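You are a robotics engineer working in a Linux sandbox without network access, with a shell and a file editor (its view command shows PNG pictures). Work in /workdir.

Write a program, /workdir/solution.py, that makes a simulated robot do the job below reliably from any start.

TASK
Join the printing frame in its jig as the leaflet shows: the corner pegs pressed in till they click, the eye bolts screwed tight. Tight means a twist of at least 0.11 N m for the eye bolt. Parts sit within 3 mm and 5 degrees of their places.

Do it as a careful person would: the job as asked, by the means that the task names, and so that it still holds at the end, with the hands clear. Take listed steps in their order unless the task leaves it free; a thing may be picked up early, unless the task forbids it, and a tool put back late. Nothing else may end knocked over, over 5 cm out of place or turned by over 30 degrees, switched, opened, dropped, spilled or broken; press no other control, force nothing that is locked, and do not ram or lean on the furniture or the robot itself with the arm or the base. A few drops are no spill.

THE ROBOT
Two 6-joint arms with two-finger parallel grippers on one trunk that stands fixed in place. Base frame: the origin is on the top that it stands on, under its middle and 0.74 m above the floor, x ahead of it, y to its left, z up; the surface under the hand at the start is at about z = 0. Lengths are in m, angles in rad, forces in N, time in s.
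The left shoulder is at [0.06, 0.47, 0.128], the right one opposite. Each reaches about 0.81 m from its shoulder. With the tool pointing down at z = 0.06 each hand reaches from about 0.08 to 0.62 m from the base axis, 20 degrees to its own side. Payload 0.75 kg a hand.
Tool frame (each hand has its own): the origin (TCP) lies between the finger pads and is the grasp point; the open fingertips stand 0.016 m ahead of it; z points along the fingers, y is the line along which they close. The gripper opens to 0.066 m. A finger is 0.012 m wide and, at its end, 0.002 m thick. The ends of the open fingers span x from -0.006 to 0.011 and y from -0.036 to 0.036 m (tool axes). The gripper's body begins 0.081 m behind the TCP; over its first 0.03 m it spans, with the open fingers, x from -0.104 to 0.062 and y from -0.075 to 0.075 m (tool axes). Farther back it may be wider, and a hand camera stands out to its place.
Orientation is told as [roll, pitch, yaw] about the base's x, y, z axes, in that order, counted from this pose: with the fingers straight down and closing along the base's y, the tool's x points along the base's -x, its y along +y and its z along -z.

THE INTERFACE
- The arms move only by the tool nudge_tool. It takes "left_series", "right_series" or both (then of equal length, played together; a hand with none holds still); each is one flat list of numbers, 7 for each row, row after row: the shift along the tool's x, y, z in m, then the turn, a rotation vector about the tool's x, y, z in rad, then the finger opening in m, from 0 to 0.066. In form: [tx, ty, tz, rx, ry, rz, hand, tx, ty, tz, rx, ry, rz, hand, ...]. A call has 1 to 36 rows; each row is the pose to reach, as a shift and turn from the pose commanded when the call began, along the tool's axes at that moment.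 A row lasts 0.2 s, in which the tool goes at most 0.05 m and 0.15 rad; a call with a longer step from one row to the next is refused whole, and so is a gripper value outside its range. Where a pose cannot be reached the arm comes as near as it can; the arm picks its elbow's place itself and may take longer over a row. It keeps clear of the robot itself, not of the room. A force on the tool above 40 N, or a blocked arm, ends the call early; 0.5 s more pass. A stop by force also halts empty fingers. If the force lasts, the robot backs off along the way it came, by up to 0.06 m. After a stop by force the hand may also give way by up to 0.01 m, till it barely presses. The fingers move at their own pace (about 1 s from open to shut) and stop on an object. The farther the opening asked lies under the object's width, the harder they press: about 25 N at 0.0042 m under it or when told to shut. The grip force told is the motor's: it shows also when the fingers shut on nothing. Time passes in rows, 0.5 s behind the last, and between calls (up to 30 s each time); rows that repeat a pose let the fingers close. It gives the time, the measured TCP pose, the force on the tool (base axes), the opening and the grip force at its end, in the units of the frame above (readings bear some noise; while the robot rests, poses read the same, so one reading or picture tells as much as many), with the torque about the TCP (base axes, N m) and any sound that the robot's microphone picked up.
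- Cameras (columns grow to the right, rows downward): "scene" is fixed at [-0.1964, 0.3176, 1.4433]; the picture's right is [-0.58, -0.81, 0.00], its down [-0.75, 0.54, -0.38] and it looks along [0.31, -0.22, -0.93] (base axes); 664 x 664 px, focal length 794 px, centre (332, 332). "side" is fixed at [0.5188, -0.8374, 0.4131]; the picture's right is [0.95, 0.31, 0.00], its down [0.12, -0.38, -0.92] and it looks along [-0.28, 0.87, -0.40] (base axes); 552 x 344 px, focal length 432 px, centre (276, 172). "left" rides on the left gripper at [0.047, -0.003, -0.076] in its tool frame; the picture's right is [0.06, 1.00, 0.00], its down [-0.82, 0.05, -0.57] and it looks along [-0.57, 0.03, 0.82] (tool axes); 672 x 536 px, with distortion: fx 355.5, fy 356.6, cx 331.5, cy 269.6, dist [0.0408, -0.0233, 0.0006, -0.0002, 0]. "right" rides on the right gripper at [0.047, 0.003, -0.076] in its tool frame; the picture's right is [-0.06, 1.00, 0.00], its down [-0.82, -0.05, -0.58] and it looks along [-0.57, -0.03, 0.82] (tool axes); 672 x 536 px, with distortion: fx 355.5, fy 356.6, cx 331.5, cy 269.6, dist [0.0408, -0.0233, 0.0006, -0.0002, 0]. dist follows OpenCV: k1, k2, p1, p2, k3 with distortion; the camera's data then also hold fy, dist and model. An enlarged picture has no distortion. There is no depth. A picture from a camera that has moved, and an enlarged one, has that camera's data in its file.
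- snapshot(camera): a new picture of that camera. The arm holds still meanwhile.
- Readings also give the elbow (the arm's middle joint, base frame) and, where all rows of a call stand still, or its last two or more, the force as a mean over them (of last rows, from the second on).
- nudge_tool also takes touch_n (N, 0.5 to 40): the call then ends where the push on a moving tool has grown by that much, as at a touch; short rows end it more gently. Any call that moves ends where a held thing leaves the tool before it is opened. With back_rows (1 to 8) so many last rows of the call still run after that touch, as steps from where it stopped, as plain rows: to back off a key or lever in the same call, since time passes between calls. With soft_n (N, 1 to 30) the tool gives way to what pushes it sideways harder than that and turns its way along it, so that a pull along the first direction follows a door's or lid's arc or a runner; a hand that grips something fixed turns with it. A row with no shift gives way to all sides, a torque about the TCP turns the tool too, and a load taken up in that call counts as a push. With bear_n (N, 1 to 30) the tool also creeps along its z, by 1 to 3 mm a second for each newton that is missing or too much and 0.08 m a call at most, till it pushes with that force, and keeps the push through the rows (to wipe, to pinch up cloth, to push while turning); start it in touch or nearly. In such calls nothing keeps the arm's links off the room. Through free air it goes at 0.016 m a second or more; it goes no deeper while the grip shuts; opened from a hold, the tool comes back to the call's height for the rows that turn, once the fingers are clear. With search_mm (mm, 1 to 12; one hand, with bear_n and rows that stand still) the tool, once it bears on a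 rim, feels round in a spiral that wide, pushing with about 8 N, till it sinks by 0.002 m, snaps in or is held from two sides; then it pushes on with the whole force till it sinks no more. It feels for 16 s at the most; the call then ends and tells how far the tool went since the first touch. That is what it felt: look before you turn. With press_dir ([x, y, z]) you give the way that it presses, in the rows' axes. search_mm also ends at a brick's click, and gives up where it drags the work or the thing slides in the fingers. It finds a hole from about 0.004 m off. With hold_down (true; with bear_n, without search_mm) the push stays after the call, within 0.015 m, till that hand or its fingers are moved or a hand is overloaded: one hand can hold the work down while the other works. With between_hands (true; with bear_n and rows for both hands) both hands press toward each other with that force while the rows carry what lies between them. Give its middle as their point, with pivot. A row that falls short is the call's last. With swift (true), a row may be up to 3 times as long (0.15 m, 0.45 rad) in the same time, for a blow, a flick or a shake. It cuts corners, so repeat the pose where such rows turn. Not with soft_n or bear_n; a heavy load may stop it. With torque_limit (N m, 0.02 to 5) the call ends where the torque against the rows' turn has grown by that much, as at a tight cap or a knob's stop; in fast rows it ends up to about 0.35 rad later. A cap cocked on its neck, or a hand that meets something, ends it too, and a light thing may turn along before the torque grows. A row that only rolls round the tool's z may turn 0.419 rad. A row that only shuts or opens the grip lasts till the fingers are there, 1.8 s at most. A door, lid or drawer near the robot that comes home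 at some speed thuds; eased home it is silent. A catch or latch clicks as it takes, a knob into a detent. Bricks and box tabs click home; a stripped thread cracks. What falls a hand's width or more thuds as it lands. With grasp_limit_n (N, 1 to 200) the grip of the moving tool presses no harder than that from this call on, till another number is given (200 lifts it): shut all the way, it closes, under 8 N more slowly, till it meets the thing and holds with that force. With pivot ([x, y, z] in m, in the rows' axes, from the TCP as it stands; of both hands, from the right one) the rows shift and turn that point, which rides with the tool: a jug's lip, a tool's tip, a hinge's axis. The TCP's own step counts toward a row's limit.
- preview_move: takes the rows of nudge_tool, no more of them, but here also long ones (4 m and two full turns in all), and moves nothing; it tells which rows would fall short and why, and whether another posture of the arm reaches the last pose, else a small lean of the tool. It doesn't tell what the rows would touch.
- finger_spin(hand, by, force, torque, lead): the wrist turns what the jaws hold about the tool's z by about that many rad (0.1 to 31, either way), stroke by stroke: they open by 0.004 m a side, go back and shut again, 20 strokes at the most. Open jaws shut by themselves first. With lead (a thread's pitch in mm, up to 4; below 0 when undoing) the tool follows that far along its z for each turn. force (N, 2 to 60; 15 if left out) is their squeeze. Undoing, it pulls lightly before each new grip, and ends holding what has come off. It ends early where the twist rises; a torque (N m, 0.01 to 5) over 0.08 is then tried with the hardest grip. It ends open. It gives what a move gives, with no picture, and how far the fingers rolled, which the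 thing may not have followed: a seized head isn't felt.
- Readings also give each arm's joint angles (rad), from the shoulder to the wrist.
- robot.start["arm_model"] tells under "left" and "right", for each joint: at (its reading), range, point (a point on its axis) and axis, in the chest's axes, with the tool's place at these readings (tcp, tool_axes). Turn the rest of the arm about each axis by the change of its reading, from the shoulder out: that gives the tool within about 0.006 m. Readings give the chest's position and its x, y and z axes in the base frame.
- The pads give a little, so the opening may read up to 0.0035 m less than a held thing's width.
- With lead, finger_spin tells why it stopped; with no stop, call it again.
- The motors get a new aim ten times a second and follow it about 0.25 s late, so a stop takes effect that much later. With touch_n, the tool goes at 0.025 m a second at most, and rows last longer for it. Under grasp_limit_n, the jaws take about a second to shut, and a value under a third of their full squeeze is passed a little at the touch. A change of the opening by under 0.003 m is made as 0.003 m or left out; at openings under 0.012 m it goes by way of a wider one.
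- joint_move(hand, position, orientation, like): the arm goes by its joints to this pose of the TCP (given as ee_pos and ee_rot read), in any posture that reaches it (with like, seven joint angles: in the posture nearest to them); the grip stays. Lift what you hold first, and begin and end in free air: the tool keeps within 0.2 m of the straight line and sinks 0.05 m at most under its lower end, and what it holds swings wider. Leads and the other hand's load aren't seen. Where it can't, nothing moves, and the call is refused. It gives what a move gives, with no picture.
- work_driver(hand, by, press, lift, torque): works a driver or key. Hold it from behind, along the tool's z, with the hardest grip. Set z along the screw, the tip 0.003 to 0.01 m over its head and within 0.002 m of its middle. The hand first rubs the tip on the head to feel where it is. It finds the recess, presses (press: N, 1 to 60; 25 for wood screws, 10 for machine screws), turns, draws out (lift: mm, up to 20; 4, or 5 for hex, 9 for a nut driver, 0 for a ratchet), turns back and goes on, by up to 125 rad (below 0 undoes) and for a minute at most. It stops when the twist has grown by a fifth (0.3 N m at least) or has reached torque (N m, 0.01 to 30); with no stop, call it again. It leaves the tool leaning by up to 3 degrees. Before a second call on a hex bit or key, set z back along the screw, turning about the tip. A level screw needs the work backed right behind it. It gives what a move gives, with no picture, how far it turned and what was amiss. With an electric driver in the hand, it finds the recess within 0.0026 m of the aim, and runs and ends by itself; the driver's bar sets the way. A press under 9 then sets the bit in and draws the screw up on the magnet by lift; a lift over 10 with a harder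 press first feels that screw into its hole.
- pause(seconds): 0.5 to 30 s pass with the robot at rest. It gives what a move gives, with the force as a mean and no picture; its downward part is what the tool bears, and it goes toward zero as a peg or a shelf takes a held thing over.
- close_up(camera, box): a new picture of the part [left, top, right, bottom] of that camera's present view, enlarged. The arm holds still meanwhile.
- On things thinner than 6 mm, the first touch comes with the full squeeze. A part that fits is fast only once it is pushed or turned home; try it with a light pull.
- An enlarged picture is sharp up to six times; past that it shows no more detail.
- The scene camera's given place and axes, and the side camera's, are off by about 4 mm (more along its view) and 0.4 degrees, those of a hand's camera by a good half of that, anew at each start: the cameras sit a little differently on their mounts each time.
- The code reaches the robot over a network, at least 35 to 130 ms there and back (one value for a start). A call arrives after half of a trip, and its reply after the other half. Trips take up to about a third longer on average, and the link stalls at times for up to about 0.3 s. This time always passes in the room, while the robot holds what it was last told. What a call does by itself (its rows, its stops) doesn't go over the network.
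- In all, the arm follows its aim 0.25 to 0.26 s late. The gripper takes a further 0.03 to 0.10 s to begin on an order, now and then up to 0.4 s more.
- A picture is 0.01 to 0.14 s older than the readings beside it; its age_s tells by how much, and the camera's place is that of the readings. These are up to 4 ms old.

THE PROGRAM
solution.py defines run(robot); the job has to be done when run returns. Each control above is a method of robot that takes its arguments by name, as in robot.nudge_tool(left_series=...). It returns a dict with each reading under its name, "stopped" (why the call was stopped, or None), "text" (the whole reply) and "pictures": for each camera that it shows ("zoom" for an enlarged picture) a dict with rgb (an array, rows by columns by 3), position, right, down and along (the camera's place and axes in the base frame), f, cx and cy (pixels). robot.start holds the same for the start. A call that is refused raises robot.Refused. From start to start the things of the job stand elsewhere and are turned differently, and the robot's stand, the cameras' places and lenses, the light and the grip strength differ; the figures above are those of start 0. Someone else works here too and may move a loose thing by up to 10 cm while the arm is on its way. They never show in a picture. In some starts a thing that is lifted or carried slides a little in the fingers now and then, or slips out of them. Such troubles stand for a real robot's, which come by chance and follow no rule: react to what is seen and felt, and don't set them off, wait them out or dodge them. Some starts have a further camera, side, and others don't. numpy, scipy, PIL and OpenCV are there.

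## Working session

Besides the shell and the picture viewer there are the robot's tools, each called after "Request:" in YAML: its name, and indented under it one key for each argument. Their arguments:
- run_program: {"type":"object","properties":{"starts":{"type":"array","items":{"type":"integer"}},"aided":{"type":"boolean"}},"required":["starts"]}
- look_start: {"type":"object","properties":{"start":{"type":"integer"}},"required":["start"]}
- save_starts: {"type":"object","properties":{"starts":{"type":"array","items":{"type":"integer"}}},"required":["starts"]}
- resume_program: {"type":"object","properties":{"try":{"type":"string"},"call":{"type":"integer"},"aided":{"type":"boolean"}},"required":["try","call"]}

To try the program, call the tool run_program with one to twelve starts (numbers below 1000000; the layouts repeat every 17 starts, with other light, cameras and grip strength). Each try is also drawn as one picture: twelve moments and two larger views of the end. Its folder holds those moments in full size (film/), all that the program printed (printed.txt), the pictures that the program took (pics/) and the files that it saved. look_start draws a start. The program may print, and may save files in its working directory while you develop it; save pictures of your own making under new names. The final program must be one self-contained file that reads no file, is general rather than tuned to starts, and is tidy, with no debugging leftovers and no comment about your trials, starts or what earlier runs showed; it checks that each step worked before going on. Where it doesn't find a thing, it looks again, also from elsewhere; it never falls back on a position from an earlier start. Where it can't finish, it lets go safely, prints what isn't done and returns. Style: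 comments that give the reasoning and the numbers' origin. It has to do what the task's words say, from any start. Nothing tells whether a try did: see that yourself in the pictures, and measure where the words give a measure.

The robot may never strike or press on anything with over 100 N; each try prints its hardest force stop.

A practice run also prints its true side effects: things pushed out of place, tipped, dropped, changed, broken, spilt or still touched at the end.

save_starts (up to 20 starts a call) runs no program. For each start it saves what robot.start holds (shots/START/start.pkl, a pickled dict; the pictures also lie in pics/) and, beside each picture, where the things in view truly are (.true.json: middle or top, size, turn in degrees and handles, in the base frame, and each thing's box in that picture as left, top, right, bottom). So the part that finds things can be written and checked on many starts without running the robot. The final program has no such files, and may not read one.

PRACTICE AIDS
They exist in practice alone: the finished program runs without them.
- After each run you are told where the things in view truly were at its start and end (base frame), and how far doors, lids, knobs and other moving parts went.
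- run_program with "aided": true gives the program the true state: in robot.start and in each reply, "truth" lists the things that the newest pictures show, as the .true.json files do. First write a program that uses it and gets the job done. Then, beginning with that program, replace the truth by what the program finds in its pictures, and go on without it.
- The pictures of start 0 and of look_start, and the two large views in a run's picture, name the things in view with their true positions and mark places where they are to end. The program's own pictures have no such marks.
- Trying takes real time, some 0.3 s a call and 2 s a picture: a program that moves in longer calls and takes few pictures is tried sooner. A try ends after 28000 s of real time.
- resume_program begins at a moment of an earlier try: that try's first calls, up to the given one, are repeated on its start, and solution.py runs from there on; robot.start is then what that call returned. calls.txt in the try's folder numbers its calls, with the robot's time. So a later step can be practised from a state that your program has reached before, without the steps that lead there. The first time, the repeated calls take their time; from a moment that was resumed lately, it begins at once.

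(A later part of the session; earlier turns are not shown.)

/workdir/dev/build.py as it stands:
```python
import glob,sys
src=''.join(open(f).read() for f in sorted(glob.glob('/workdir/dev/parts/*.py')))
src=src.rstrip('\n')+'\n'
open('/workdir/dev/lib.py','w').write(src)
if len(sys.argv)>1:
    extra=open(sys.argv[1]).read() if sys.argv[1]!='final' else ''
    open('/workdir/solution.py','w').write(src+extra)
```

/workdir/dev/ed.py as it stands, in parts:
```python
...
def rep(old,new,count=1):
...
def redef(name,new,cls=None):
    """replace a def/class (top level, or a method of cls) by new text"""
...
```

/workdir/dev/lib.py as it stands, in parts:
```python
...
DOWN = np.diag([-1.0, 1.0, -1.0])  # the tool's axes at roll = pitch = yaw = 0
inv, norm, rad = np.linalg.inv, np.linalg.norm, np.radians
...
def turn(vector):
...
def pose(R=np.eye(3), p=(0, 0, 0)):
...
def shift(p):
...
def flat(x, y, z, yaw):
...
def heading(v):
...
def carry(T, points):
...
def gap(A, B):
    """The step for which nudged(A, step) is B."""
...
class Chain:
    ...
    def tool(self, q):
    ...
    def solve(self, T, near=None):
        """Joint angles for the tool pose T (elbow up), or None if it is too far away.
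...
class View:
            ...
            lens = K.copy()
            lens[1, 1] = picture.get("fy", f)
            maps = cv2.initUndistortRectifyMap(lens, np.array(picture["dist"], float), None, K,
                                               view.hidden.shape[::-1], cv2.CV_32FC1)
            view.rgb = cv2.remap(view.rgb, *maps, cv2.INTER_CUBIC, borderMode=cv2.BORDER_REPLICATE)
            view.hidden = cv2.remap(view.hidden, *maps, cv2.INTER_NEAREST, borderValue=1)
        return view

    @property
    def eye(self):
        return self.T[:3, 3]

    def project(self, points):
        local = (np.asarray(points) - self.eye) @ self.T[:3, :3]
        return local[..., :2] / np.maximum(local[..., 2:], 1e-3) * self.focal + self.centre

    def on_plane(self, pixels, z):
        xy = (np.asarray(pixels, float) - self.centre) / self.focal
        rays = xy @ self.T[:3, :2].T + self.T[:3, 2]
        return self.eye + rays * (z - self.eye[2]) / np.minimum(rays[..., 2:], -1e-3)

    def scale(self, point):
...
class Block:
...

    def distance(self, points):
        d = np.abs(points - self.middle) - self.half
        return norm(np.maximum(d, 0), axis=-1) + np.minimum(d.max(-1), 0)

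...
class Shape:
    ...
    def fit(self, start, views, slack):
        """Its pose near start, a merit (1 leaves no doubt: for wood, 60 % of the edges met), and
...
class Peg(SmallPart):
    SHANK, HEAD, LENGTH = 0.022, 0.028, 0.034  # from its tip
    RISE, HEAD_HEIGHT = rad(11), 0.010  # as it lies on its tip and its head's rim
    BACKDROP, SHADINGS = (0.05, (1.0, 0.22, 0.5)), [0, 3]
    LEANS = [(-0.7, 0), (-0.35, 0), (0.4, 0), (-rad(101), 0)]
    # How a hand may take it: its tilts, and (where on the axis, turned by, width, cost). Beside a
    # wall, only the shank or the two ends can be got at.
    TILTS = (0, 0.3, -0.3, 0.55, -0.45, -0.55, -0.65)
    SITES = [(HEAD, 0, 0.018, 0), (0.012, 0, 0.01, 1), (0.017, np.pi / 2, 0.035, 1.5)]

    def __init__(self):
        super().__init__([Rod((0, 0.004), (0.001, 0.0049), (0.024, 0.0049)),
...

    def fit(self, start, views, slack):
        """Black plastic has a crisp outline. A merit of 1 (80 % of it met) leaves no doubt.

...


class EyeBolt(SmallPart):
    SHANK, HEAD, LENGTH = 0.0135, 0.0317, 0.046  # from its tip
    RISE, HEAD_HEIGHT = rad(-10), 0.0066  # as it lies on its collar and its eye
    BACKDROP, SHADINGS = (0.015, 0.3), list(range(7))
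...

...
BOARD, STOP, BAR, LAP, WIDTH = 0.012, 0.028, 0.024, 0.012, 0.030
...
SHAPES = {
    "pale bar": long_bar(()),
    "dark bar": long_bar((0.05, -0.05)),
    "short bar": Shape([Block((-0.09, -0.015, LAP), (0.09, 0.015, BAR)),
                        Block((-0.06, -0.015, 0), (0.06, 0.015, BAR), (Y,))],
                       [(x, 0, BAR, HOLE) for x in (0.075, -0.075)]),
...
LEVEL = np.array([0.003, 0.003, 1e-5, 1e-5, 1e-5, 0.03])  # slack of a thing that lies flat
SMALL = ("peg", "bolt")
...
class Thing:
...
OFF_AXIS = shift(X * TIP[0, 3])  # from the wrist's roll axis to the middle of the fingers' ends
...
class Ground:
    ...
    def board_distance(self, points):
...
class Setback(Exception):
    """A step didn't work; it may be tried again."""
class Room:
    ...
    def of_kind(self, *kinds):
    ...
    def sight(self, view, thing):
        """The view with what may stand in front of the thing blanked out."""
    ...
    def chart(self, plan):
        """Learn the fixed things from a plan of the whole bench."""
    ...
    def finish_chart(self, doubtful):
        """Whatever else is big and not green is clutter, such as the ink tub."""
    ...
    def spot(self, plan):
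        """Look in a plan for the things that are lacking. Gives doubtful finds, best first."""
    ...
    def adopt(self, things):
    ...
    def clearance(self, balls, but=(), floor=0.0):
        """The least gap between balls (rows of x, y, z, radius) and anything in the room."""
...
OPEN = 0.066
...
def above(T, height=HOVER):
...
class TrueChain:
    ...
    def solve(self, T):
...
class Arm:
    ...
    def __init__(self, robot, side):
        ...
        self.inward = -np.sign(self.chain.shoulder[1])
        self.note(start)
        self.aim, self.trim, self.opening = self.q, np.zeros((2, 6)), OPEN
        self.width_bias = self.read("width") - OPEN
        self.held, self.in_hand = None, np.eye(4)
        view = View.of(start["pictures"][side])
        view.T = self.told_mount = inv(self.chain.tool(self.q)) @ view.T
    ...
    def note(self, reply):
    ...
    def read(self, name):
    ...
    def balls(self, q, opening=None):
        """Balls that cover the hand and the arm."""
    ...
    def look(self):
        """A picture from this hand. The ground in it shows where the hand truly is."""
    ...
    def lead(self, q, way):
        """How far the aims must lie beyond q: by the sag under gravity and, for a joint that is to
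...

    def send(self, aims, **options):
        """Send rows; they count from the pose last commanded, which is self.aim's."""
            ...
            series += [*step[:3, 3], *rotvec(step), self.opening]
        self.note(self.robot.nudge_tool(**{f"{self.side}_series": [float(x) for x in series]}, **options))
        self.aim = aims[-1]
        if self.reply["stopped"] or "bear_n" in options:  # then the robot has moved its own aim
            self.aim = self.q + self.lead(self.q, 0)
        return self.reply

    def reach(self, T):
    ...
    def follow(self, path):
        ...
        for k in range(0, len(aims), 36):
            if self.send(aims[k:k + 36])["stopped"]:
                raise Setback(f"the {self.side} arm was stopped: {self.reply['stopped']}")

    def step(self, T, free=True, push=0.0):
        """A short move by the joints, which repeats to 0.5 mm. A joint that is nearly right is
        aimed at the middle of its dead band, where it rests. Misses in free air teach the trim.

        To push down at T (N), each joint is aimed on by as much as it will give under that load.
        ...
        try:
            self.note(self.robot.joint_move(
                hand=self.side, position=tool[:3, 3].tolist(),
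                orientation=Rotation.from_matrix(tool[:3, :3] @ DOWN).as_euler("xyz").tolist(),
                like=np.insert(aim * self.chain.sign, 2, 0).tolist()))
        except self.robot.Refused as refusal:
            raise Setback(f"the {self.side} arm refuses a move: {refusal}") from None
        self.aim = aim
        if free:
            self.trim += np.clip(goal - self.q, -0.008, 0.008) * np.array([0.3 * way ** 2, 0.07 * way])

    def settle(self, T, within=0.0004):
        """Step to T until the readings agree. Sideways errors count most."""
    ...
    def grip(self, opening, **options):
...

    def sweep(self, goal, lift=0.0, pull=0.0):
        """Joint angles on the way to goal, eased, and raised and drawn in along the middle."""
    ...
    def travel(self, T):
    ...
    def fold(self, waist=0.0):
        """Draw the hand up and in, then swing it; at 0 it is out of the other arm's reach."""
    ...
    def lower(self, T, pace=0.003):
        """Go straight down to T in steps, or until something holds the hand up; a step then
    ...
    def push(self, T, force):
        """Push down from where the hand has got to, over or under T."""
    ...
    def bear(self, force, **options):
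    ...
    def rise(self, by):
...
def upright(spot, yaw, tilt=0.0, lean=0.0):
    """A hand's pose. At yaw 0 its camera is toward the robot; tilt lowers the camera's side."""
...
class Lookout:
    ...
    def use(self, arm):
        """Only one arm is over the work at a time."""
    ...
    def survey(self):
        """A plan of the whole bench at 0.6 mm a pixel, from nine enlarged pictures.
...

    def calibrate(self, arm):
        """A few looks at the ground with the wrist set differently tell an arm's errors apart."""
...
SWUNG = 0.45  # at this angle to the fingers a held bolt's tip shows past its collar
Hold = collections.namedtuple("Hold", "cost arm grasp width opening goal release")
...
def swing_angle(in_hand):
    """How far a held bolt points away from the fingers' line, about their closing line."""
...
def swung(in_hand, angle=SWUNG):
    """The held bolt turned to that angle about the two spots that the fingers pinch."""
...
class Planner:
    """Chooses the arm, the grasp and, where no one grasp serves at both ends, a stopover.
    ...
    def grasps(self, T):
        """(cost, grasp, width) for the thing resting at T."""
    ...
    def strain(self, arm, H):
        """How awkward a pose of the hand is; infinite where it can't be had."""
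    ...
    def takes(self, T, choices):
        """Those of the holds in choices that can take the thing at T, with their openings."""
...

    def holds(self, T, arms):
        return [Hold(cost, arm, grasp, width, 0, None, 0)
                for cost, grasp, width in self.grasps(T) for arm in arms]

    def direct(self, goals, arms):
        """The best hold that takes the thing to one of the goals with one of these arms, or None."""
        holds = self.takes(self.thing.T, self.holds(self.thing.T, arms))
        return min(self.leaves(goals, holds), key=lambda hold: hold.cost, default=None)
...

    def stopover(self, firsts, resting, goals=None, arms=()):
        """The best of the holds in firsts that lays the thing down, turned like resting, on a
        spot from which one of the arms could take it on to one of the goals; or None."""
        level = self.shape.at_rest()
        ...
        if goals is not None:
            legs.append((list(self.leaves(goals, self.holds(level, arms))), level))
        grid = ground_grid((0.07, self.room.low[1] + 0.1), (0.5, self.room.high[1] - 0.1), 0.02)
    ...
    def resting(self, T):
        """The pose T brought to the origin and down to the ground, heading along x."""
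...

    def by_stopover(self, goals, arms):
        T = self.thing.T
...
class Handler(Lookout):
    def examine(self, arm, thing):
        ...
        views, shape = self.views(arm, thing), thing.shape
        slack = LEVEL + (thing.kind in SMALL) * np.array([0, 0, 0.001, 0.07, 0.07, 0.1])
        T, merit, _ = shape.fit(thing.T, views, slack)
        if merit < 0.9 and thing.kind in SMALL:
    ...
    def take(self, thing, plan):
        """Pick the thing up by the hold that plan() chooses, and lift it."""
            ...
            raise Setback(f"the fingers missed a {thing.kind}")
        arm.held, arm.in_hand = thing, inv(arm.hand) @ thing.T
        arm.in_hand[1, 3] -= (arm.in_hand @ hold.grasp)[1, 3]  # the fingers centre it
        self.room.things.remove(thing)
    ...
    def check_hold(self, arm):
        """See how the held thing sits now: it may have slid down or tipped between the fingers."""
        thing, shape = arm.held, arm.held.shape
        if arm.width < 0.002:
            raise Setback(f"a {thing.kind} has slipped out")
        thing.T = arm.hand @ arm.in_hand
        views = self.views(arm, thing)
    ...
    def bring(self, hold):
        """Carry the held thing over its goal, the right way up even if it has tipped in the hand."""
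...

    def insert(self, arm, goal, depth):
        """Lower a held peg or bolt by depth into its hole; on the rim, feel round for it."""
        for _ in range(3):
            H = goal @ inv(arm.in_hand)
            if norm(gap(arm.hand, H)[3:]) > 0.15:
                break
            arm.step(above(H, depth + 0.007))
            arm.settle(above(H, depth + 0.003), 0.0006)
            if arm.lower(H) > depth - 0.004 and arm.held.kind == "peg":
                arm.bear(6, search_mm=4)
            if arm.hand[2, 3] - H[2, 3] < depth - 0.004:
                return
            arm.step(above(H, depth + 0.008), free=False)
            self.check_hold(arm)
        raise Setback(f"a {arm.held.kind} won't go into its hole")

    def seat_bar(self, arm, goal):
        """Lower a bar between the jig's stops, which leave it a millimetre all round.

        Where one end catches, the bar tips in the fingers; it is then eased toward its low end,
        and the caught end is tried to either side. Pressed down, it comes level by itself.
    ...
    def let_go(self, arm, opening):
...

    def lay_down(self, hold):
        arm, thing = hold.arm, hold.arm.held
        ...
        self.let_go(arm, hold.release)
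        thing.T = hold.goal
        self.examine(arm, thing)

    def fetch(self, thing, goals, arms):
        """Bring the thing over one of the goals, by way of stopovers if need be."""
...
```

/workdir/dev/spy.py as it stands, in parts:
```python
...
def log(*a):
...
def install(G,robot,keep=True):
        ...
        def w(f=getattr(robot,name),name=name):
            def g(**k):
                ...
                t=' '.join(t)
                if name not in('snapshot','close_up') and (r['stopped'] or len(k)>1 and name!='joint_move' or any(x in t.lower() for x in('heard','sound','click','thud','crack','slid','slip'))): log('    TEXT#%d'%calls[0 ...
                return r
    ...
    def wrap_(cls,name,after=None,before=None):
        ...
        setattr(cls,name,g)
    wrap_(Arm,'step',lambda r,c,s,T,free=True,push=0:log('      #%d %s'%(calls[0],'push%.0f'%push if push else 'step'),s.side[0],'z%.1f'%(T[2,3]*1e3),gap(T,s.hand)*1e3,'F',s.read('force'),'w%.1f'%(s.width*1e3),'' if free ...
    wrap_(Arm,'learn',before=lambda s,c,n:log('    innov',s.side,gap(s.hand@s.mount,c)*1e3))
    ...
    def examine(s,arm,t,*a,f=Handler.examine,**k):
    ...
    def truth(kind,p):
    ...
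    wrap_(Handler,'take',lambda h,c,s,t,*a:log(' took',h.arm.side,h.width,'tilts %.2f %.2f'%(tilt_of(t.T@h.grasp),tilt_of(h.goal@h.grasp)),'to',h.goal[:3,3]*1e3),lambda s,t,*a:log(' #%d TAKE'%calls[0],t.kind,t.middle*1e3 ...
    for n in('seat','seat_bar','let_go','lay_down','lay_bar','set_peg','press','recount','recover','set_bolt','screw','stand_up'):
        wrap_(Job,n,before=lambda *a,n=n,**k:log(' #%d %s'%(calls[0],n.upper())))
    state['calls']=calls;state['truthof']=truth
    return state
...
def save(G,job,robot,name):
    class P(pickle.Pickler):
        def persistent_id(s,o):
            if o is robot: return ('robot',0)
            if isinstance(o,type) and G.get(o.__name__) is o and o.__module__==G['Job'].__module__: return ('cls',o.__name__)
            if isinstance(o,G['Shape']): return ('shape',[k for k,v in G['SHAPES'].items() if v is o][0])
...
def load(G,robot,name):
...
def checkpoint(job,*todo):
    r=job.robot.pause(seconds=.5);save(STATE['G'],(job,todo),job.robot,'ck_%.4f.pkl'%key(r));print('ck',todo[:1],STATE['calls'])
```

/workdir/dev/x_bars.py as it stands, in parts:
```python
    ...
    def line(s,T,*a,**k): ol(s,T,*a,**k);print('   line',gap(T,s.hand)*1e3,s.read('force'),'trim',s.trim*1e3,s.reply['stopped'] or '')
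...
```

```bash
cd /workdir/dev; cp -r parts /workdir/data/parts_v1; cat > parts/l_job.py <<'EOF'


# ---------------------------------------------------------------- the job

TOP = BOARD + BAR  # of the joined frame
TIGHT = 0.33  # N m as read: three times what is asked, as the wrist's own friction shows in it


class Place:
    """Where one part belongs, the part once it is there, and whether it has been made fast."""

    def __init__(self, name, kind, T):
        self.name, self.kind, self.T = name, kind, T
        self.thing, self.fast = None, False


def places(J):
    """The leaflet's steps, for a jig at J. Each bar goes halfway between its stop and its mates."""
    sides = (("left", -1), ("right", 1))
    yield Place("dark long bar", "dark bar", J @ flat(0, 0.0753, BOARD, 0))
    yield Place("pale long bar", "pale bar", J @ flat(0, -0.0753, BOARD, 0))
    for side, x in sides:
        yield Place(f"{side} short bar", "short bar", J @ flat(0.1053 * x, 0, BOARD, np.pi / 2))
    for (side, x), (end, y) in itertools.product(sides, (("far", 1), ("near", -1))):
        yield Place(f"{end} {side} peg", "peg", J @ shift((0.105 * x, 0.075 * y, TOP)))
    for side, x in sides:
        yield Place(f"{side} eye bolt", "bolt", J @ shift((0.05 * x, 0.075, TOP)))


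def standing(point):
    return [flat(*point, yaw) for yaw in rad(range(0, 360, 15))]


class Job(Handler):
    def __init__(self, robot):
        super().__init__(robot)
        self.places = []

    def prepare(self):
        plan = self.survey()
        self.room.chart(plan)
        self.whole.T[:3, 3] = plan.eye
        doubtful = self.room.spot(plan)
        self.room.finish_chart(doubtful)
        self.room.adopt(doubtful)
        for arm in self.arms:
            self.calibrate(arm)
        self.places = list(places(self.room.jig.T))

    def loose(self, *kinds):
        return [thing for thing in self.room.of_kind(*kinds) if not thing.mounted]

    def part_for(self, place):
        if not self.loose(place.kind):
            raise Setback(f"a {place.kind} is missing")
        return min(self.loose(place.kind), key=lambda thing: norm(thing.middle - place.T[:3, 3]))

    def hole(self, place):
        """The top of a peg's or bolt's hole, where the bars have really come to lie."""
        holes = np.vstack([carry(bar.T, bar.shape.holes[:, :3]) for bar in self.room.things if bar.mounted])
        return holes[norm(holes - place.T[:3, 3], axis=1).argmin()]

    def goals(self, place):
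        if place.kind in SMALL:
            return standing(place.T[:3, 3] - Z * SHAPES[place.kind].ENTRY)
        return [place.T, place.T @ flat(0, 0, 0, np.pi)]

    # ---- bars

    def clear(self, place, but):
        """Move off the jig what lies in a bar's way, or would be too near it to be picked up."""
        bar = Thing(place.kind, place.T)
        for thing in self.loose(*{other.kind for other in self.places}):
            points = carry(thing.T, thing.shape.balls[:, :3])
            points = points[self.room.ground.board_distance(points) < -0.005]
            if thing is not but and (bar.distance(points) < (0.03 if thing.kind in SMALL else 0.012)).any():
                planner = Planner(self.room, self.arms, thing)
                goals = [T for other in self.places if other.kind == thing.kind for T in self.goals(other)]
                self.lay_down(self.take(thing, lambda: planner.by_stopover(goals)))

    def lay_bar(self, place):
        thing = self.part_for(place)
        self.clear(place, thing)
        hold = self.fetch(thing, self.goals(place))
        self.bring(hold)
        self.seat_bar(hold.arm, hold.goal)
        self.let_go(hold.arm, hold.release)
        thing.T = hold.goal
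        self.examine(hold.arm, thing)
        ends = thing.shape.holes[:2, :3]
        if norm(carry(thing.T, ends) - carry(hold.goal, ends), axis=1).max() > 0.0028:
            raise Setback(f"the {place.name} has come to lie beside its place")
        place.thing, place.fast, thing.mounted = thing, True, True

    # ---- pegs

    def set_small(self, place):
        """Stand a peg or a bolt in its hole, deep enough to stay there by itself."""
        place.T, thing = shift(self.hole(place)), self.part_for(place)
        hold = self.fetch(thing, self.goals(place))
        if thing.kind == "bolt":
            self.check_hold(hold.arm)
            self.stand_up(hold.arm)
            hold = hold._replace(grasp=inv(hold.arm.in_hand))
        self.bring(hold)
        self.insert(hold.arm, hold.goal, thing.shape.ENTRY)
        self.let_go(hold.arm, hold.release)
        if thing.kind == "bolt":
            self.examine(hold.arm, thing)
        place.thing, thing.mounted = thing, True

    def press(self, place):
        """Press a peg home with the shut fingers' ends, harder and harder until it snaps."""
        thing, hole = place.thing, place.T[:3, 3]
        top, planner = hole + Z * (Peg.LENGTH - Peg.SHANK), Planner(self.room, self.arms, thing)
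        poses = [(arm, upright(top, yaw, tilt)) for arm in self.arms for yaw in rad(range(0, 360, 30))
                 for tilt in (0, 0.15, 0.3)]
        arm, H = min(poses, key=lambda entry: planner.strain(*entry))
        self.use(arm)
        arm.opening = 0
        arm.travel(above(H))
        arm.look()
        arm.settle(above(H, 0.018), 0.001)
        arm.lower(H)
        for force in (12, 18, 23, 27, 30, 33, 36, 38, 40, 42):
            arm.push(H, force)
            if "snap" in arm.reply["text"] or arm.read("force")[2] > 37:  # the robot stops at 40 N
                break
        arm.push(H, force)
        proud = arm.hand[2, 3] - top[2]
        arm.step(above(H, proud + 0.008), free=False)
        arm.step(above(H))
        if abs(proud) > 0.0025:
            raise Setback(f"the {place.name} won't go home")
        thing.T, place.fast = shift(hole - Z * Peg.SHANK), True

    # ---- bolts

    def swing_path(self, arm, tip, outward, lean):
        """Poses of the hand that bring the held bolt's tip to a wall, leaning by that much, and
        keep it there while the bolt comes upright."""
        excess = swing_angle(arm.in_hand) - SWUNG
        end = flat(*tip, heading(outward * excess) + np.pi / 2)
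        path = [shift(-(outward + Z) * 0.003 * left) @ end @ pose(turn(X * left * np.clip(excess, -lean, lean)))
                @ inv(swung(arm.in_hand, SWUNG + left * excess))
                for left in np.linspace(1, 0, 3 + int(abs(excess) / 0.25))]
        return [shift(outward * 0.008) @ path[0]] + path

    def stand_up(self, arm):
        """Swing a bolt, held by the rim of its eye, to point along the fingers: its tip is set
        against a side of the frame, which the jig holds, and the hand goes round it."""
        ways = []
        bars = [thing for thing in self.room.things if thing.mounted and thing.kind not in SMALL]
        for bar, side, along, lean in itertools.product(bars, (1, -1), (0, 0.025, -0.025), (0.7, 0.85, 1.0)):
            tip, outward = carry(bar.T, (along, side * (WIDTH / 2 + 0.0027), BAR - 0.008)), side * bar.T[:3, 1]
            path = self.swing_path(arm, tip, outward, lean)
            poses = [above(path[0]), *path, above(path[-1])]
            ease = min(map(arm.ease, poses))
            if ease > 0:
                joints = np.array([arm.true.solve(H) for H in poses])
                room = self.room.clearance(np.vstack([arm.balls(q) for q in joints]))
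                if room > 0.005 and np.abs(np.diff(joints, axis=0)).max() < 0.5:
                    ways.append((min(ease, 0.4) - 0.3 * lean - norm(tip - arm.hand[:3, 3]) / 2, path, outward))
        if not ways:
            raise Setback("there is no room to stand a bolt up")
        _, path, outward = max(ways, key=lambda way: way[0])
        arm.travel(above(path[0]))
        arm.look()
        for H in [above(path[0], 0.015), *path]:
            arm.step(H, free=False)
        trim = arm.trim.copy()  # what is learnt while pushing sideways doesn't hold in free air
        arm.settle(path[-1], 0.0007)
        arm.trim, arm.in_hand = trim, swung(arm.in_hand)
        arm.step(shift(outward * 0.004) @ path[-1], free=False)
        arm.rise(0.03)

    def screw(self, place):
        """Turn a standing bolt home by half turns, holding its eye by the faces.

        Its thread has a pitch of 1 mm, so the last 6.5 mm of its shank take some 13 strokes.
        """
        thing, hole = place.thing, place.T[:3, 3]
        arm = max(self.arms, key=lambda arm: arm.ease(upright(hole + 0.04 * Z, 0)))
        first, last, limit = -2.0, np.pi - 2.0, 2.9  # rolls of the wrist: a stroke, and its reserve

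        def at(roll, z):
            H = upright((*hole[:2], z), 0)
            return H @ pose(turn(Z * (roll - arm.reach(H @ OFF_AXIS)[5]))) @ OFF_AXIS

        def twist():
            return abs(arm.read("wrist_torque")[2])

        roll = arm.reach(upright(hole + 0.02 * Z, 0))[5] - heading(thing.T[:3, 0])
        z, lowest = (tip + EyeBolt.HEAD - 0.003 for tip in (thing.T[2, 3], hole[2] - EyeBolt.SHANK))
        self.use(arm)
        arm.opening = 0.04  # the open fingers go round the eye
        for stroke in range(22):
            roll = first - 0.3 + (roll - first + 0.3) % np.pi
            if stroke == 0:
                arm.travel(at(roll, z + 0.025))
                arm.look()
            arm.step(at(roll, z + 0.01 * (stroke == 0)), free=False)
            arm.settle(at(roll, z), 0.001)
            if not 0.002 < arm.grip(0) < 0.009:
                raise Setback(f"the fingers missed the {place.name}")
            # A call's aim scatters with the turn in it, so the hand is centred anew twice on the way.
            for goal in np.linspace(roll, last, 2 + int((last - roll) / 1.2))[1:]:
                arm.step(at(arm.q[5], z - 0.001), free=False)
                rows = np.linspace(arm.aim, np.r_[arm.aim[:5], goal], 2 + int(abs(goal - arm.aim[5]) / 0.1))
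                if arm.send(rows[1:], torque_limit=0.1)["stopped"] or twist() > 0.13:
                    break
            # The twist grows over the last 0.4 rad, and then the collar stands on its seat.
            for ahead, goal in enumerate(np.arange(arm.q[5], limit, 0.025)[1:]):
                if not (arm.reply["stopped"] or 0 < ahead < 6 or twist() > 0.1) or place.fast:
                    break
                arm.step(at(goal, z - 0.001), free=False)
                place.fast = twist() > TIGHT
            z, roll = max(lowest, z - (arm.q[5] - roll) / (2 * np.pi) * 0.001), arm.q[5]
            thing.T = flat(*hole[:2], z + 0.003 - EyeBolt.HEAD, heading(arm.hand[:3, 0]))
            arm.grip(0.04)
            if place.fast:
                break
        arm.rise(0.025)
        if not place.fast:
            raise Setback(f"the {place.name} doesn't get tight")

    # ---- the whole

    def work(self):
        for place in self.places:
            if not place.thing:
                (self.set_small if place.kind in SMALL else self.lay_bar)(place)
            if not place.fast:
                (self.press if place.kind == "peg" else self.screw)(place)


def run(robot):
    job = Job(robot)
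    for _ in range(12):
        try:
            if job.places:
                job.recover()
            else:
                job.prepare()
            job.work()
            break
        except Setback as setback:
            print(f"Setback: {setback}.")
    job.retire()
    left = [place.name for place in job.places if not place.fast]
    print("The frame is joined." if job.places and not left else f"Not done: {', '.join(left) or 'all of it'}.")
EOF
cat > e_tmp.py <<'EOF'
from ed import *
rep('''    RISE, HEAD_HEIGHT = rad(11), 0.010''','''    ENTRY = 0.015  # it slides 16 mm into its hole, through both bars, before it has to be pressed
    RISE, HEAD_HEIGHT = rad(11), 0.010''')
rep('''    RISE, HEAD_HEIGHT = rad(-10), 0.0066''','''    ENTRY = 0.008  # its thread takes hold some 7 mm down the insert
    RISE, HEAD_HEIGHT = rad(-10), 0.0066''')
rep('''    def direct(self, goals, arms):
        """The best hold that takes the thing to one of the goals with one of these arms, or None."""
        holds = self.takes(self.thing.T, self.holds(self.thing.T, arms))''','''    def direct(self, goals):
        """The best hold that takes the thing to one of the goals, or None."""
        holds = self.takes(self.thing.T, self.holds(self.thing.T))''')
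rep('''    def holds(self, T, arms):
        return [Hold(cost, arm, grasp, width, 0, None, 0)
                for cost, grasp, width in self.grasps(T) for arm in arms]''','''    def holds(self, T):
        return [Hold(cost, arm, grasp, width, 0, None, 0)
                for cost, grasp, width in self.grasps(T) for arm in self.arms]''')
rep('def stopover(self, firsts, resting, goals=None, arms=()):','def stopover(self, firsts, resting, goals=None):')
rep('spot from which one of the arms could take it on to one of the goals; or None.','spot from which it could be taken on to one of the goals; or None.')
rep('self.holds(level, arms)','self.holds(level)')
redef('by_stopover','''
    def by_stopover(self, goals):
        T = self.thing.T
        return self.stopover(self.takes(T, self.holds(T)), self.resting(T), goals)
''','Planner')
redef('fetch','''
    def fetch(self, thing, goals):
        """Take the thing by a hold that serves at one of the goals, after stopovers if need be."""
        planner = Planner(self.room, self.arms, thing)
        for _ in range(4):
            hold = self.take(thing, lambda: planner.direct(goals) or planner.by_stopover(goals))
            if any(hold.goal is goal for goal in goals):
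                return hold
            self.lay_down(hold)
        raise Setback(f"a {thing.kind} can't be brought to its place")

    def put_aside(self, arm):
        """Get the hand up and clear; what it still holds is laid down, as level as can be."""
        thing, arm.held = arm.held, None
        if thing is None or arm.grip(0) < 0.0015:
            thing = None
            arm.grip(max(arm.opening, arm.width + 0.006))
        for _ in range(6):
            if arm.hand[2, 3] < 0.08 and arm.ease(above(arm.hand, 0.015)) > -0.07:
                arm.rise(0.015)
        if thing:
            arm.hold(thing, arm.in_hand)
            self.check_hold(arm)
            along = 2 if thing.kind in SMALL else 0
            T = min((upright((0, 0, 0), 0, tilt) @ arm.in_hand for tilt in np.linspace(-0.6, 0.5, 23)),
                    key=lambda T: abs(T[2, along]))
            T = pose(turn(-Z * heading(T[:3, along])) @ T[:3, :3]) @ shift(-thing.shape.middle)
            lowest = min(carry(T, thing.shape.corners)[:, 2].min(), (T @ inv(arm.in_hand))[2, 3] - 0.005)
            hold = Hold(0, arm, inv(arm.in_hand), arm.width + 0.002, 0, None, 0)
            hold = Planner(self.room, self.arms, thing).stopover([hold], above(T, -lowest))
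            if hold is None:
                raise Setback(f"there is no room to lay a {thing.kind} down")
            self.lay_down(hold, check=False)

    def recover(self):
        for arm in sorted(self.arms, key=lambda arm: arm.hand[2, 3]):
            self.put_aside(arm)
        self.recount()

    def retire(self):
        """End with the hands empty, open and clear of everything."""
        for arm in sorted(self.arms, key=lambda arm: arm.hand[2, 3]):
            try:
                self.put_aside(arm)
                arm.fold()
            except Setback as setback:
                print(f"Setback: {setback}.")
''','Handler')
rep('''    def lay_down(self, hold):''','''    def lay_down(self, hold, check=True):''')
rep('''        thing.T = hold.goal
        self.examine(arm, thing)
''','''        thing.T = hold.goal
        if check:
            self.examine(arm, thing)
''')
rep('''        arm.held, arm.in_hand = thing, inv(arm.hand) @ thing.T
''','''        arm.hold(thing, inv(arm.hand) @ thing.T)
''')
rep('''        if arm.width < 0.002:
            raise Setback(f"a {thing.kind} has slipped out")
''','')
rep('''        self.note(start)
        self.aim, self.trim, self.opening = self.q, np.zeros((2, 6)), OPEN
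        self.width_bias = self.read("width") - OPEN
        self.held, self.in_hand = None, np.eye(4)
''','''        self.held, self.in_hand, self.held_width = None, np.eye(4), 0.0
        self.note(start)
        self.aim, self.trim, self.opening = self.q, np.zeros((2, 6)), OPEN
        self.width_bias = self.read("width") - OPEN
''')
rep('''        self.note(self.robot.nudge_tool(**{f"{self.side}_series": [float(x) for x in series]}, **options))
        self.aim = aims[-1]
        if self.reply["stopped"] or "bear_n" in options:  # then the robot has moved its own aim
            self.aim = self.q + self.lead(self.q, 0)
        return self.reply
''','''        options[f"{self.side}_series"] = [float(x) for x in series]
        return self.call(self.robot.nudge_tool, aims[-1], options)
''')
rep('''    def send(self, aims, **options):''','''    def call(self, control, aim, options):
        try:
            self.note(control(**options))
        except self.robot.Refused as refusal:
            raise Setback(f"the {self.side} arm refuses a move: {refusal}") from None
        self.aim = aim
        if self.reply["stopped"] or "bear_n" in options:  # then the robot has moved its own aim
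            self.aim = self.q + self.lead(self.q, 0)
        if self.held and self.width < max(0.0012, self.held_width - 0.005):
            raise Setback(f"a {self.held.kind} has slipped from the fingers")
        return self.reply

    def send(self, aims, **options):''')
rep('''        try:
            self.note(self.robot.joint_move(
                hand=self.side, position=tool[:3, 3].tolist(),
                orientation=Rotation.from_matrix(tool[:3, :3] @ DOWN).as_euler("xyz").tolist(),
                like=np.insert(aim * self.chain.sign, 2, 0).tolist()))
        except self.robot.Refused as refusal:
            raise Setback(f"the {self.side} arm refuses a move: {refusal}") from None
        self.aim = aim
        if free:
''','''        self.call(self.robot.joint_move, aim, dict(
            hand=self.side, position=tool[:3, 3].tolist(), like=np.insert(aim * self.chain.sign, 2, 0).tolist(),
            orientation=Rotation.from_matrix(tool[:3, :3] @ DOWN).as_euler("xyz").tolist()))
        if free:
            self.unhindered()
''')
rep('''            if self.send(aims[k:k + 36])["stopped"]:
                raise Setback(f"the {self.side} arm was stopped: {self.reply['stopped']}")
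''','''            self.send(aims[k:k + 36])
            self.unhindered()

    def unhindered(self):
        if self.reply["stopped"]:
            raise Setback(f"the {self.side} arm was stopped: {self.reply['stopped']}")
''')
rep('''    def sweep(self, goal''','''    def hold(self, thing, in_hand):
        self.held, self.in_hand, self.held_width = thing, in_hand, self.width

    def sweep(self, goal''')
redef('insert','''
    def insert(self, arm, goal, depth):
        """Lower a held peg or bolt by depth into its hole. A peg that is caught on the rim feels
        round for it, and again for the lower bar's, which draws the two holes into line."""
        for _ in range(3):
            H = goal @ inv(arm.in_hand)
            if norm(gap(arm.hand, H)[3:]) > 0.15:
                break
            arm.step(above(H, depth + 0.007))
            arm.settle(above(H, depth + 0.003), 0.0006)
            arm.lower(H)
            for _ in range(2 * (arm.held.kind == "peg")):
                if arm.hand[2, 3] - H[2, 3] > 0.0015:
                    arm.bear(6, search_mm=4)
            if arm.hand[2, 3] - H[2, 3] < depth - 0.004:
                return
            arm.step(above(H, depth + 0.008), free=False)
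            self.check_hold(arm)
        raise Setback(f"a {arm.held.kind} won't go into its hole")
''','Handler')
rep('''    def calibrate(self, arm):''','''    def recount(self):
        """Find all loose things anew, since one has moved."""
        plan, room = self.survey(), self.room
        for thing in [thing for thing in room.things if not thing.mounted]:
            T, merit, _ = thing.shape.fit(thing.T, [room.sight(plan, thing)], thing.slack)
            if merit < 0.8 * min(1, thing.merit) or norm(carry(T, thing.shape.middle) - thing.middle) > 0.003:
                room.things.remove(thing)
        room.adopt(room.spot(plan))

    def calibrate(self, arm):''')
rep('''        slack = LEVEL + (thing.kind in SMALL) * np.array([0, 0, 0.001, 0.07, 0.07, 0.1])
        T, merit, _ = shape.fit(thing.T, views, slack)''','''        slack = thing.slack
        T, merit, _ = shape.fit(thing.T, views, slack)''')
rep('''    def distance(self, points):
        return self.shape.distance(carry(inv(self.T), points))''','''    @property
    def slack(self):
        return LEVEL + (self.kind in SMALL) * np.array([0, 0, 0.001, 0.07, 0.07, 0.1])

    def distance(self, points):
        return self.shape.distance(carry(inv(self.T), points))''')
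EOF
./py e_tmp.py
cat > x_job.py <<'EOF'


_run=run
def run(robot):
    import sys,traceback,glob,time;sys.path.insert(0,'/workdir/dev');import spy
    st=spy.install(globals(),robot)
    try:
        if robot.start['clock']>1:
            f=min(glob.glob('/workdir/runs/*/ck_*.pkl'),key=lambda f:abs(float(f.split('ck_')[1][:-4])-spy.key(robot.start)));print(f,spy.key(robot.start))
            job,todo=spy.load(globals(),robot,f)
            J=globals()['Job'];globals()['Job']=lambda r:job;spy.STATE['Job']=J
            if todo[0]=='work': spy.STATE['skip']=1
        _run(robot)
    except Exception as e:
        spy.log(traceback.format_exc());print('END',repr(e))
    print('calls',st['calls'],'cpu %.0f'%time.process_time())
EOF
./py - <<'EOF'
s=open('spy.py').read()
s=s.replace("""    for n in('seat','seat_bar','let_go','lay_down','lay_bar','set_peg','press','recount','recover','set_bolt','screw','stand_up'):
        wrap_(Job,n,before=lambda *a,n=n,**k:log(' #%d %s'%(calls[0],n.upper())))
""","""    for n in('seat_bar','let_go','lay_down','lay_bar','set_small','press','recount','screw','stand_up','insert','put_aside','search','coax'):
        wrap_(Job,n,before=lambda *a,n=n,**k:log(' #%d %s'%(calls[0],n.upper()),getattr(a[1],'name','') if len(a)>1 else ''))
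    def recover(s,f=Job.recover):
        if state.pop('skip',0): return
        checkpoint(s,'recover');f(s)
        for t in s.room.things: log('    thing',t.kind,t.middle*1e3,'%.2f'%t.merit,t.mounted,truth(t.kind,t.middle))
    Job.recover=recover
    wrap_(Job,'set_small',before=lambda s,p:p.name in('far left peg','left eye bolt') and checkpoint(s,'work'))
    wrap_(Arm,'bear',lambda r,c,s,*a,**k:log('    bear',gap(c,s.hand)*1e3),lambda s,*a,**k:s.hand)
    wrap_(Arm,'send',lambda r,c,s,*a,**k:'torque_limit' in k and log('      #%d turn %.2f'%(calls[0],s.q[5]),'F',s.read('force'),'M',s.read('wrist_torque')*100,'w%.1f'%(s.width*1e3)))
    def sb(s,*a): Exception.__init__(s,*a);log('#%d SETBACK'%calls[0],*a,'@',' < '.join(f.name for f in traceback.extract_stack()[::-1] if f.name not in('g','sb','examine'))[:70])
    Setback.__init__=sb
""")
s=s.replace("'w%.1f'%(s.width*1e3),'' if free else '*'))","'M%.0f'%(s.read('wrist_torque')[2]*100),'w%.1f'%(s.width*1e3),'' if free else '*'))")
s=s.replace("o.__module__==G['Job'].__module__","o.__module__==G['Arm'].__module__").replace("if isinstance(o,type) and G.get(o.__name__) is o and","if isinstance(o,type) and o.__name__ in G and")
s=s.replace("print('ck',todo[:1],STATE['calls'])","").replace("or len(k)>1 and name!='joint_move' or","or")
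open('spy.py','w').write(s)
EOF
./py build.py x_job.py; free -m
```

```text
               total        used        free      shared  buff/cache   available
Mem:            3984         243        3813          13         103        3741
Swap:              0           0           0
```

```bash
cd /workdir/dev; ./py build.py x_job.py; ./py -c "import lib; print('ok')"; wc -l ../solution.py; grep -n "def put_aside\|def recount\|def call\|def screw" ../solution.py; tail -18 ../solution.py
```

```text
ok
2104 ../solution.py
1266:    def call(self, control, aim, options):
1477:    def recount(self):
1802:    def put_aside(self, arm):
2014:    def screw(self, place):
    left = [place.name for place in job.places if not place.fast]
    print("The frame is joined." if job.places and not left else f"Not done: {', '.join(left) or 'all of it'}.")


_run=run
def run(robot):
    import sys,traceback,glob,time;sys.path.insert(0,'/workdir/dev');import spy
    st=spy.install(globals(),robot)
    try:
        if robot.start['clock']>1:
            f=min(glob.glob('/workdir/runs/*/ck_*.pkl'),key=lambda f:abs(float(f.split('ck_')[1][:-4])-spy.key(robot.start)));print(f,spy.key(robot.start))
            job,todo=spy.load(globals(),robot,f)
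            J=globals()['Job'];globals()['Job']=lambda r:job;spy.STATE['Job']=J
            if todo[0]=='work': spy.STATE['skip']=1
        _run(robot)
    except Exception as e:
        spy.log(traceback.format_exc());print('END',repr(e))
    print('calls',st['calls'],'cpu %.0f'%time.process_time())
```

Request:
run_program:
  starts: [7,8,9,16]
  aided: true

```text
start 7: the program ran to its end; ended at 1908 s after 1352 calls; force stops 32, the hardest at 55 N; side effects: none; picture: runs/032_start7/film.png
truly, at the start (base frame, m): pale long bar middle [0.225, 0.202, 0.012], turned 171.0 degrees; dark long bar middle [0.226, 0.29, 0.012], turned 170.0 degrees; short bar middle [0.134, -0.146, 0.012], turned 82.0 degrees; short bar middle [0.232, -0.254, 0.012], turned -65.0 degrees; corner peg middle [0.481, -0.197, 0.008], turned -38.0 degrees; corner peg middle [0.396, -0.324, 0.008], turned -56.0 degrees; corner peg middle [0.355, -0.452, 0.008], turned 134.0 degrees; corner peg middle [0.444, -0.312, 0.008], turned -167.0 degrees; eye bolt middle [0.411, 0.03, 0.019], turned 16.0 degrees; eye bolt middle [0.44, 0.434, 0.007], turned -57.0 degrees; frame leaflet middle [0.585, 0.102, 0.133], turned -84.0 degrees; peg holder middle [0.335, -0.37, 0.015], turned -90.0 degrees; eye bolt holder middle [0.335, 0.37, 0.012], turned -90.0 degrees
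truly, at the end (base frame, m): pale long bar middle [0.261, 0.0, 0.024], turned 90.0 degrees; dark long bar middle [0.411, 0.001, 0.024], turned 90.0 degrees; short bar middle [0.336, 0.105, 0.024], turned -89.0 degrees; short bar middle [0.335, -0.105, 0.024], turned 91.0 degrees; corner peg middle [0.411, 0.106, 0.031], turned -73.0 degrees; corner peg middle [0.261, 0.105, 0.031], turned -43.0 degrees; corner peg middle [0.261, -0.105, 0.031], turned -64.0 degrees; corner peg middle [0.41, -0.104, 0.031], turned 138.0 degrees; eye bolt middle [0.411, 0.051, 0.046], turned -2.0 degrees; eye bolt middle [0.411, -0.049, 0.046], turned 15.0 degrees; peg holder middle [0.335, -0.37, 0.015], turned -90.0 degrees; eye bolt holder middle [0.335, 0.37, 0.012], turned -90.0 degrees; lid middle [0.67, -0.61, 0.081], turned -80.0 degrees; empty brown ink tub middle [0.67, -0.61, 0.041], turned -80.0 degrees
Setback: a short bar has slipped from the fingers.
Setback: a short bar has slipped from the fingers.
Setback: the far left peg won't go home.
Setback: the far left peg won't go home.
Setback: the far left peg won't go home.
Setback: the far left peg won't go home.
Setback: the far left peg won't go home.
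Setback: the far left peg won't go home.
Setback: the far left peg won't go home.
Setback: the far left peg won't go home.
Setback: the far left peg won't go home.
The frame is joined.
calls [1352] cpu 80

start 8: the program ran to its end; ended at 2025 s after 1490 calls; force stops 0; side effects: none; picture: runs/032_start8/film.png
truly, at the start (base frame, m): pale long bar middle [0.319, 0.221, 0.012], turned 4.0 degrees; dark long bar middle [0.364, 0.291, 0.012], turned -1.0 degrees; short bar middle [0.127, -0.168, 0.012], turned -127.0 degrees; short bar middle [0.439, -0.258, 0.012], turned -110.0 degrees; corner peg middle [0.496, -0.138, 0.008], turned 36.0 degrees; corner peg middle [0.203, -0.346, 0.008], turned 95.0 degrees; corner peg middle [0.406, -0.381, 0.008], turned 40.0 degrees; corner peg middle [0.422, -0.466, 0.008], turned -100.0 degrees; eye bolt middle [0.334, 0.1, 0.019], turned 86.0 degrees; eye bolt middle [0.4, 0.444, 0.007], turned 32.0 degrees; frame leaflet middle [0.634, 0.058, 0.133], turned -93.0 degrees; peg holder middle [0.39, -0.346, 0.015], turned -89.0 degrees; eye bolt holder middle [0.335, 0.37, 0.012], turned -90.0 degrees
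truly, at the end (base frame, m): pale long bar middle [0.26, 0.001, 0.024], turned 90.0 degrees; dark long bar middle [0.41, 0.0, 0.024], turned -91.0 degrees; short bar middle [0.335, 0.105, 0.024], turned -90.0 degrees; short bar middle [0.334, -0.105, 0.024], turned -90.0 degrees; corner peg middle [0.411, 0.105, 0.031], turned -142.0 degrees; corner peg middle [0.26, 0.106, 0.031], turned -156.0 degrees; corner peg middle [0.409, -0.105, 0.031], turned 142.0 degrees; corner peg middle [0.259, -0.104, 0.031], turned 135.0 degrees; eye bolt middle [0.41, 0.05, 0.046], turned 179.0 degrees; eye bolt middle [0.409, -0.05, 0.046], turned 1.0 degrees; eye bolt holder middle [0.335, 0.37, 0.012], turned -90.0 degrees; peg holder middle [0.39, -0.345, 0.015], turned -88.0 degrees; lid middle [0.67, -0.61, 0.081], turned -80.0 degrees; empty brown ink tub middle [0.67, -0.61, 0.041], turned -80.0 degrees
Setback: a bolt has tipped in the fingers.
Setback: a bolt has tipped in the fingers.
Setback: a bolt has tipped in the fingers.
Setback: a bolt has tipped in the fingers.
Setback: a bolt has tipped in the fingers.
The frame is joined.
calls [1490] cpu 110

start 9: the program ran to its end; ended at 1106 s after 751 calls; force stops 0; side effects: none; picture: runs/032_start9/film.png
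truly, at the start (base frame, m): pale long bar middle [0.118, 0.153, 0.012], turned -6.0 degrees; dark long bar middle [0.307, 0.26, 0.012], turned 0.0 degrees; short bar middle [0.508, -0.348, 0.012], turned 36.0 degrees; short bar middle [0.221, -0.297, 0.012], turned 169.0 degrees; corner peg middle [0.118, -0.206, 0.008], turned -72.0 degrees; corner peg middle [0.159, -0.35, 0.008], turned -136.0 degrees; corner peg middle [0.359, -0.28, 0.008], turned 0.0 degrees; corner peg middle [0.392, -0.504, 0.008], turned -31.0 degrees; eye bolt middle [0.173, 0.364, 0.007], turned -78.0 degrees; eye bolt middle [0.423, 0.048, 0.007], turned -52.0 degrees; frame leaflet middle [0.576, 0.049, 0.133], turned -94.0 degrees; peg holder middle [0.285, -0.42, 0.015], turned -90.0 degrees; eye bolt holder middle [0.285, 0.32, 0.012], turned -90.0 degrees
truly, at the end (base frame, m): pale long bar middle [0.209, -0.051, 0.024], turned -90.0 degrees; dark long bar middle [0.359, -0.051, 0.024], turned 90.0 degrees; short bar middle [0.285, -0.156, 0.024], turned -90.0 degrees; short bar middle [0.284, 0.054, 0.024], turned 90.0 degrees; corner peg middle [0.209, 0.054, 0.031], turned -36.0 degrees; corner peg middle [0.359, -0.156, 0.031], turned 142.0 degrees; corner peg middle [0.359, 0.054, 0.031], turned 168.0 degrees; corner peg middle [0.209, -0.156, 0.031], turned 133.0 degrees; eye bolt middle [0.173, 0.364, 0.007], turned -78.0 degrees; eye bolt middle [0.439, 0.005, 0.007], turned -179.0 degrees; peg holder middle [0.285, -0.42, 0.015], turned -90.0 degrees; eye bolt holder middle [0.285, 0.32, 0.012], turned -90.0 degrees; lid middle [0.62, -0.66, 0.081], turned -80.0 degrees; empty brown ink tub middle [0.62, -0.66, 0.041], turned -80.0 degrees
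Setback: a short bar isn't where it was.
Setback: a bolt has tipped in the fingers.
Setback: the left arm finds no clear way.
Setback: the left arm finds no clear way.
Setback: the left arm finds no clear way.
Setback: the left arm finds no clear way.
Setback: the left arm finds no clear way.
Setback: the left arm finds no clear way.
Setback: the left arm finds no clear way.
Setback: the left arm finds no clear way.
Setback: the left arm finds no clear way.
Setback: the left arm finds no clear way.
Not done: left eye bolt, right eye bolt.
calls [751] cpu 79

start 16: the program ran to its end; ended at 1698 s after 1222 calls; force stops 16, the hardest at 62 N; side effects: none; picture: runs/032_start16/film.png
truly, at the start (base frame, m): pale long bar middle [0.309, 0.363, 0.012], turned 0.0 degrees; dark long bar middle [0.465, 0.434, 0.012], turned 175.0 degrees; short bar middle [0.262, -0.097, 0.012], turned -90.0 degrees; short bar middle [0.123, -0.297, 0.012], turned 95.0 degrees; corner peg middle [0.421, -0.204, 0.008], turned 85.0 degrees; corner peg middle [0.241, -0.275, 0.008], turned -114.0 degrees; corner peg middle [0.435, 0.032, 0.008], turned 153.0 degrees; corner peg middle [0.362, -0.303, 0.008], turned 88.0 degrees; eye bolt middle [0.387, 0.566, 0.007], turned 39.0 degrees; eye bolt middle [0.348, 0.195, 0.019], turned 149.0 degrees; frame leaflet middle [0.601, 0.168, 0.133], turned -90.0 degrees; peg holder middle [0.285, -0.22, 0.015], turned -90.0 degrees; eye bolt holder middle [0.285, 0.52, 0.012], turned -90.0 degrees
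truly, at the end (base frame, m): pale long bar middle [0.21, 0.151, 0.024], turned 90.0 degrees; dark long bar middle [0.36, 0.151, 0.024], turned -91.0 degrees; short bar middle [0.285, 0.256, 0.024], turned -90.0 degrees; short bar middle [0.284, 0.046, 0.024], turned 90.0 degrees; corner peg middle [0.21, 0.256, 0.031], turned -112.0 degrees; corner peg middle [0.359, 0.046, 0.031], turned 171.0 degrees; corner peg middle [0.361, 0.256, 0.031], turned -90.0 degrees; corner peg middle [0.209, 0.046, 0.031], turned -171.0 degrees; eye bolt middle [0.359, 0.101, 0.046], turned 0.0 degrees; eye bolt middle [0.36, 0.201, 0.046], turned -59.0 degrees; eye bolt holder middle [0.285, 0.52, 0.012], turned -90.0 degrees; lid middle [0.62, -0.46, 0.081], turned -80.0 degrees; peg holder middle [0.285, -0.22, 0.015], turned -90.0 degrees; empty brown ink tub middle [0.62, -0.46, 0.041], turned -80.0 degrees; frame leaflet middle [0.601, 0.168, 0.133], turned -90.0 degrees
Setback: a short bar has slipped from the fingers.
Setback: the far right peg won't go home.
Setback: the far right peg won't go home.
Setback: a bolt has slipped from the fingers.
Setback: there is no room to stand a bolt up.
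The frame is joined.
calls [1222] cpu 77
```

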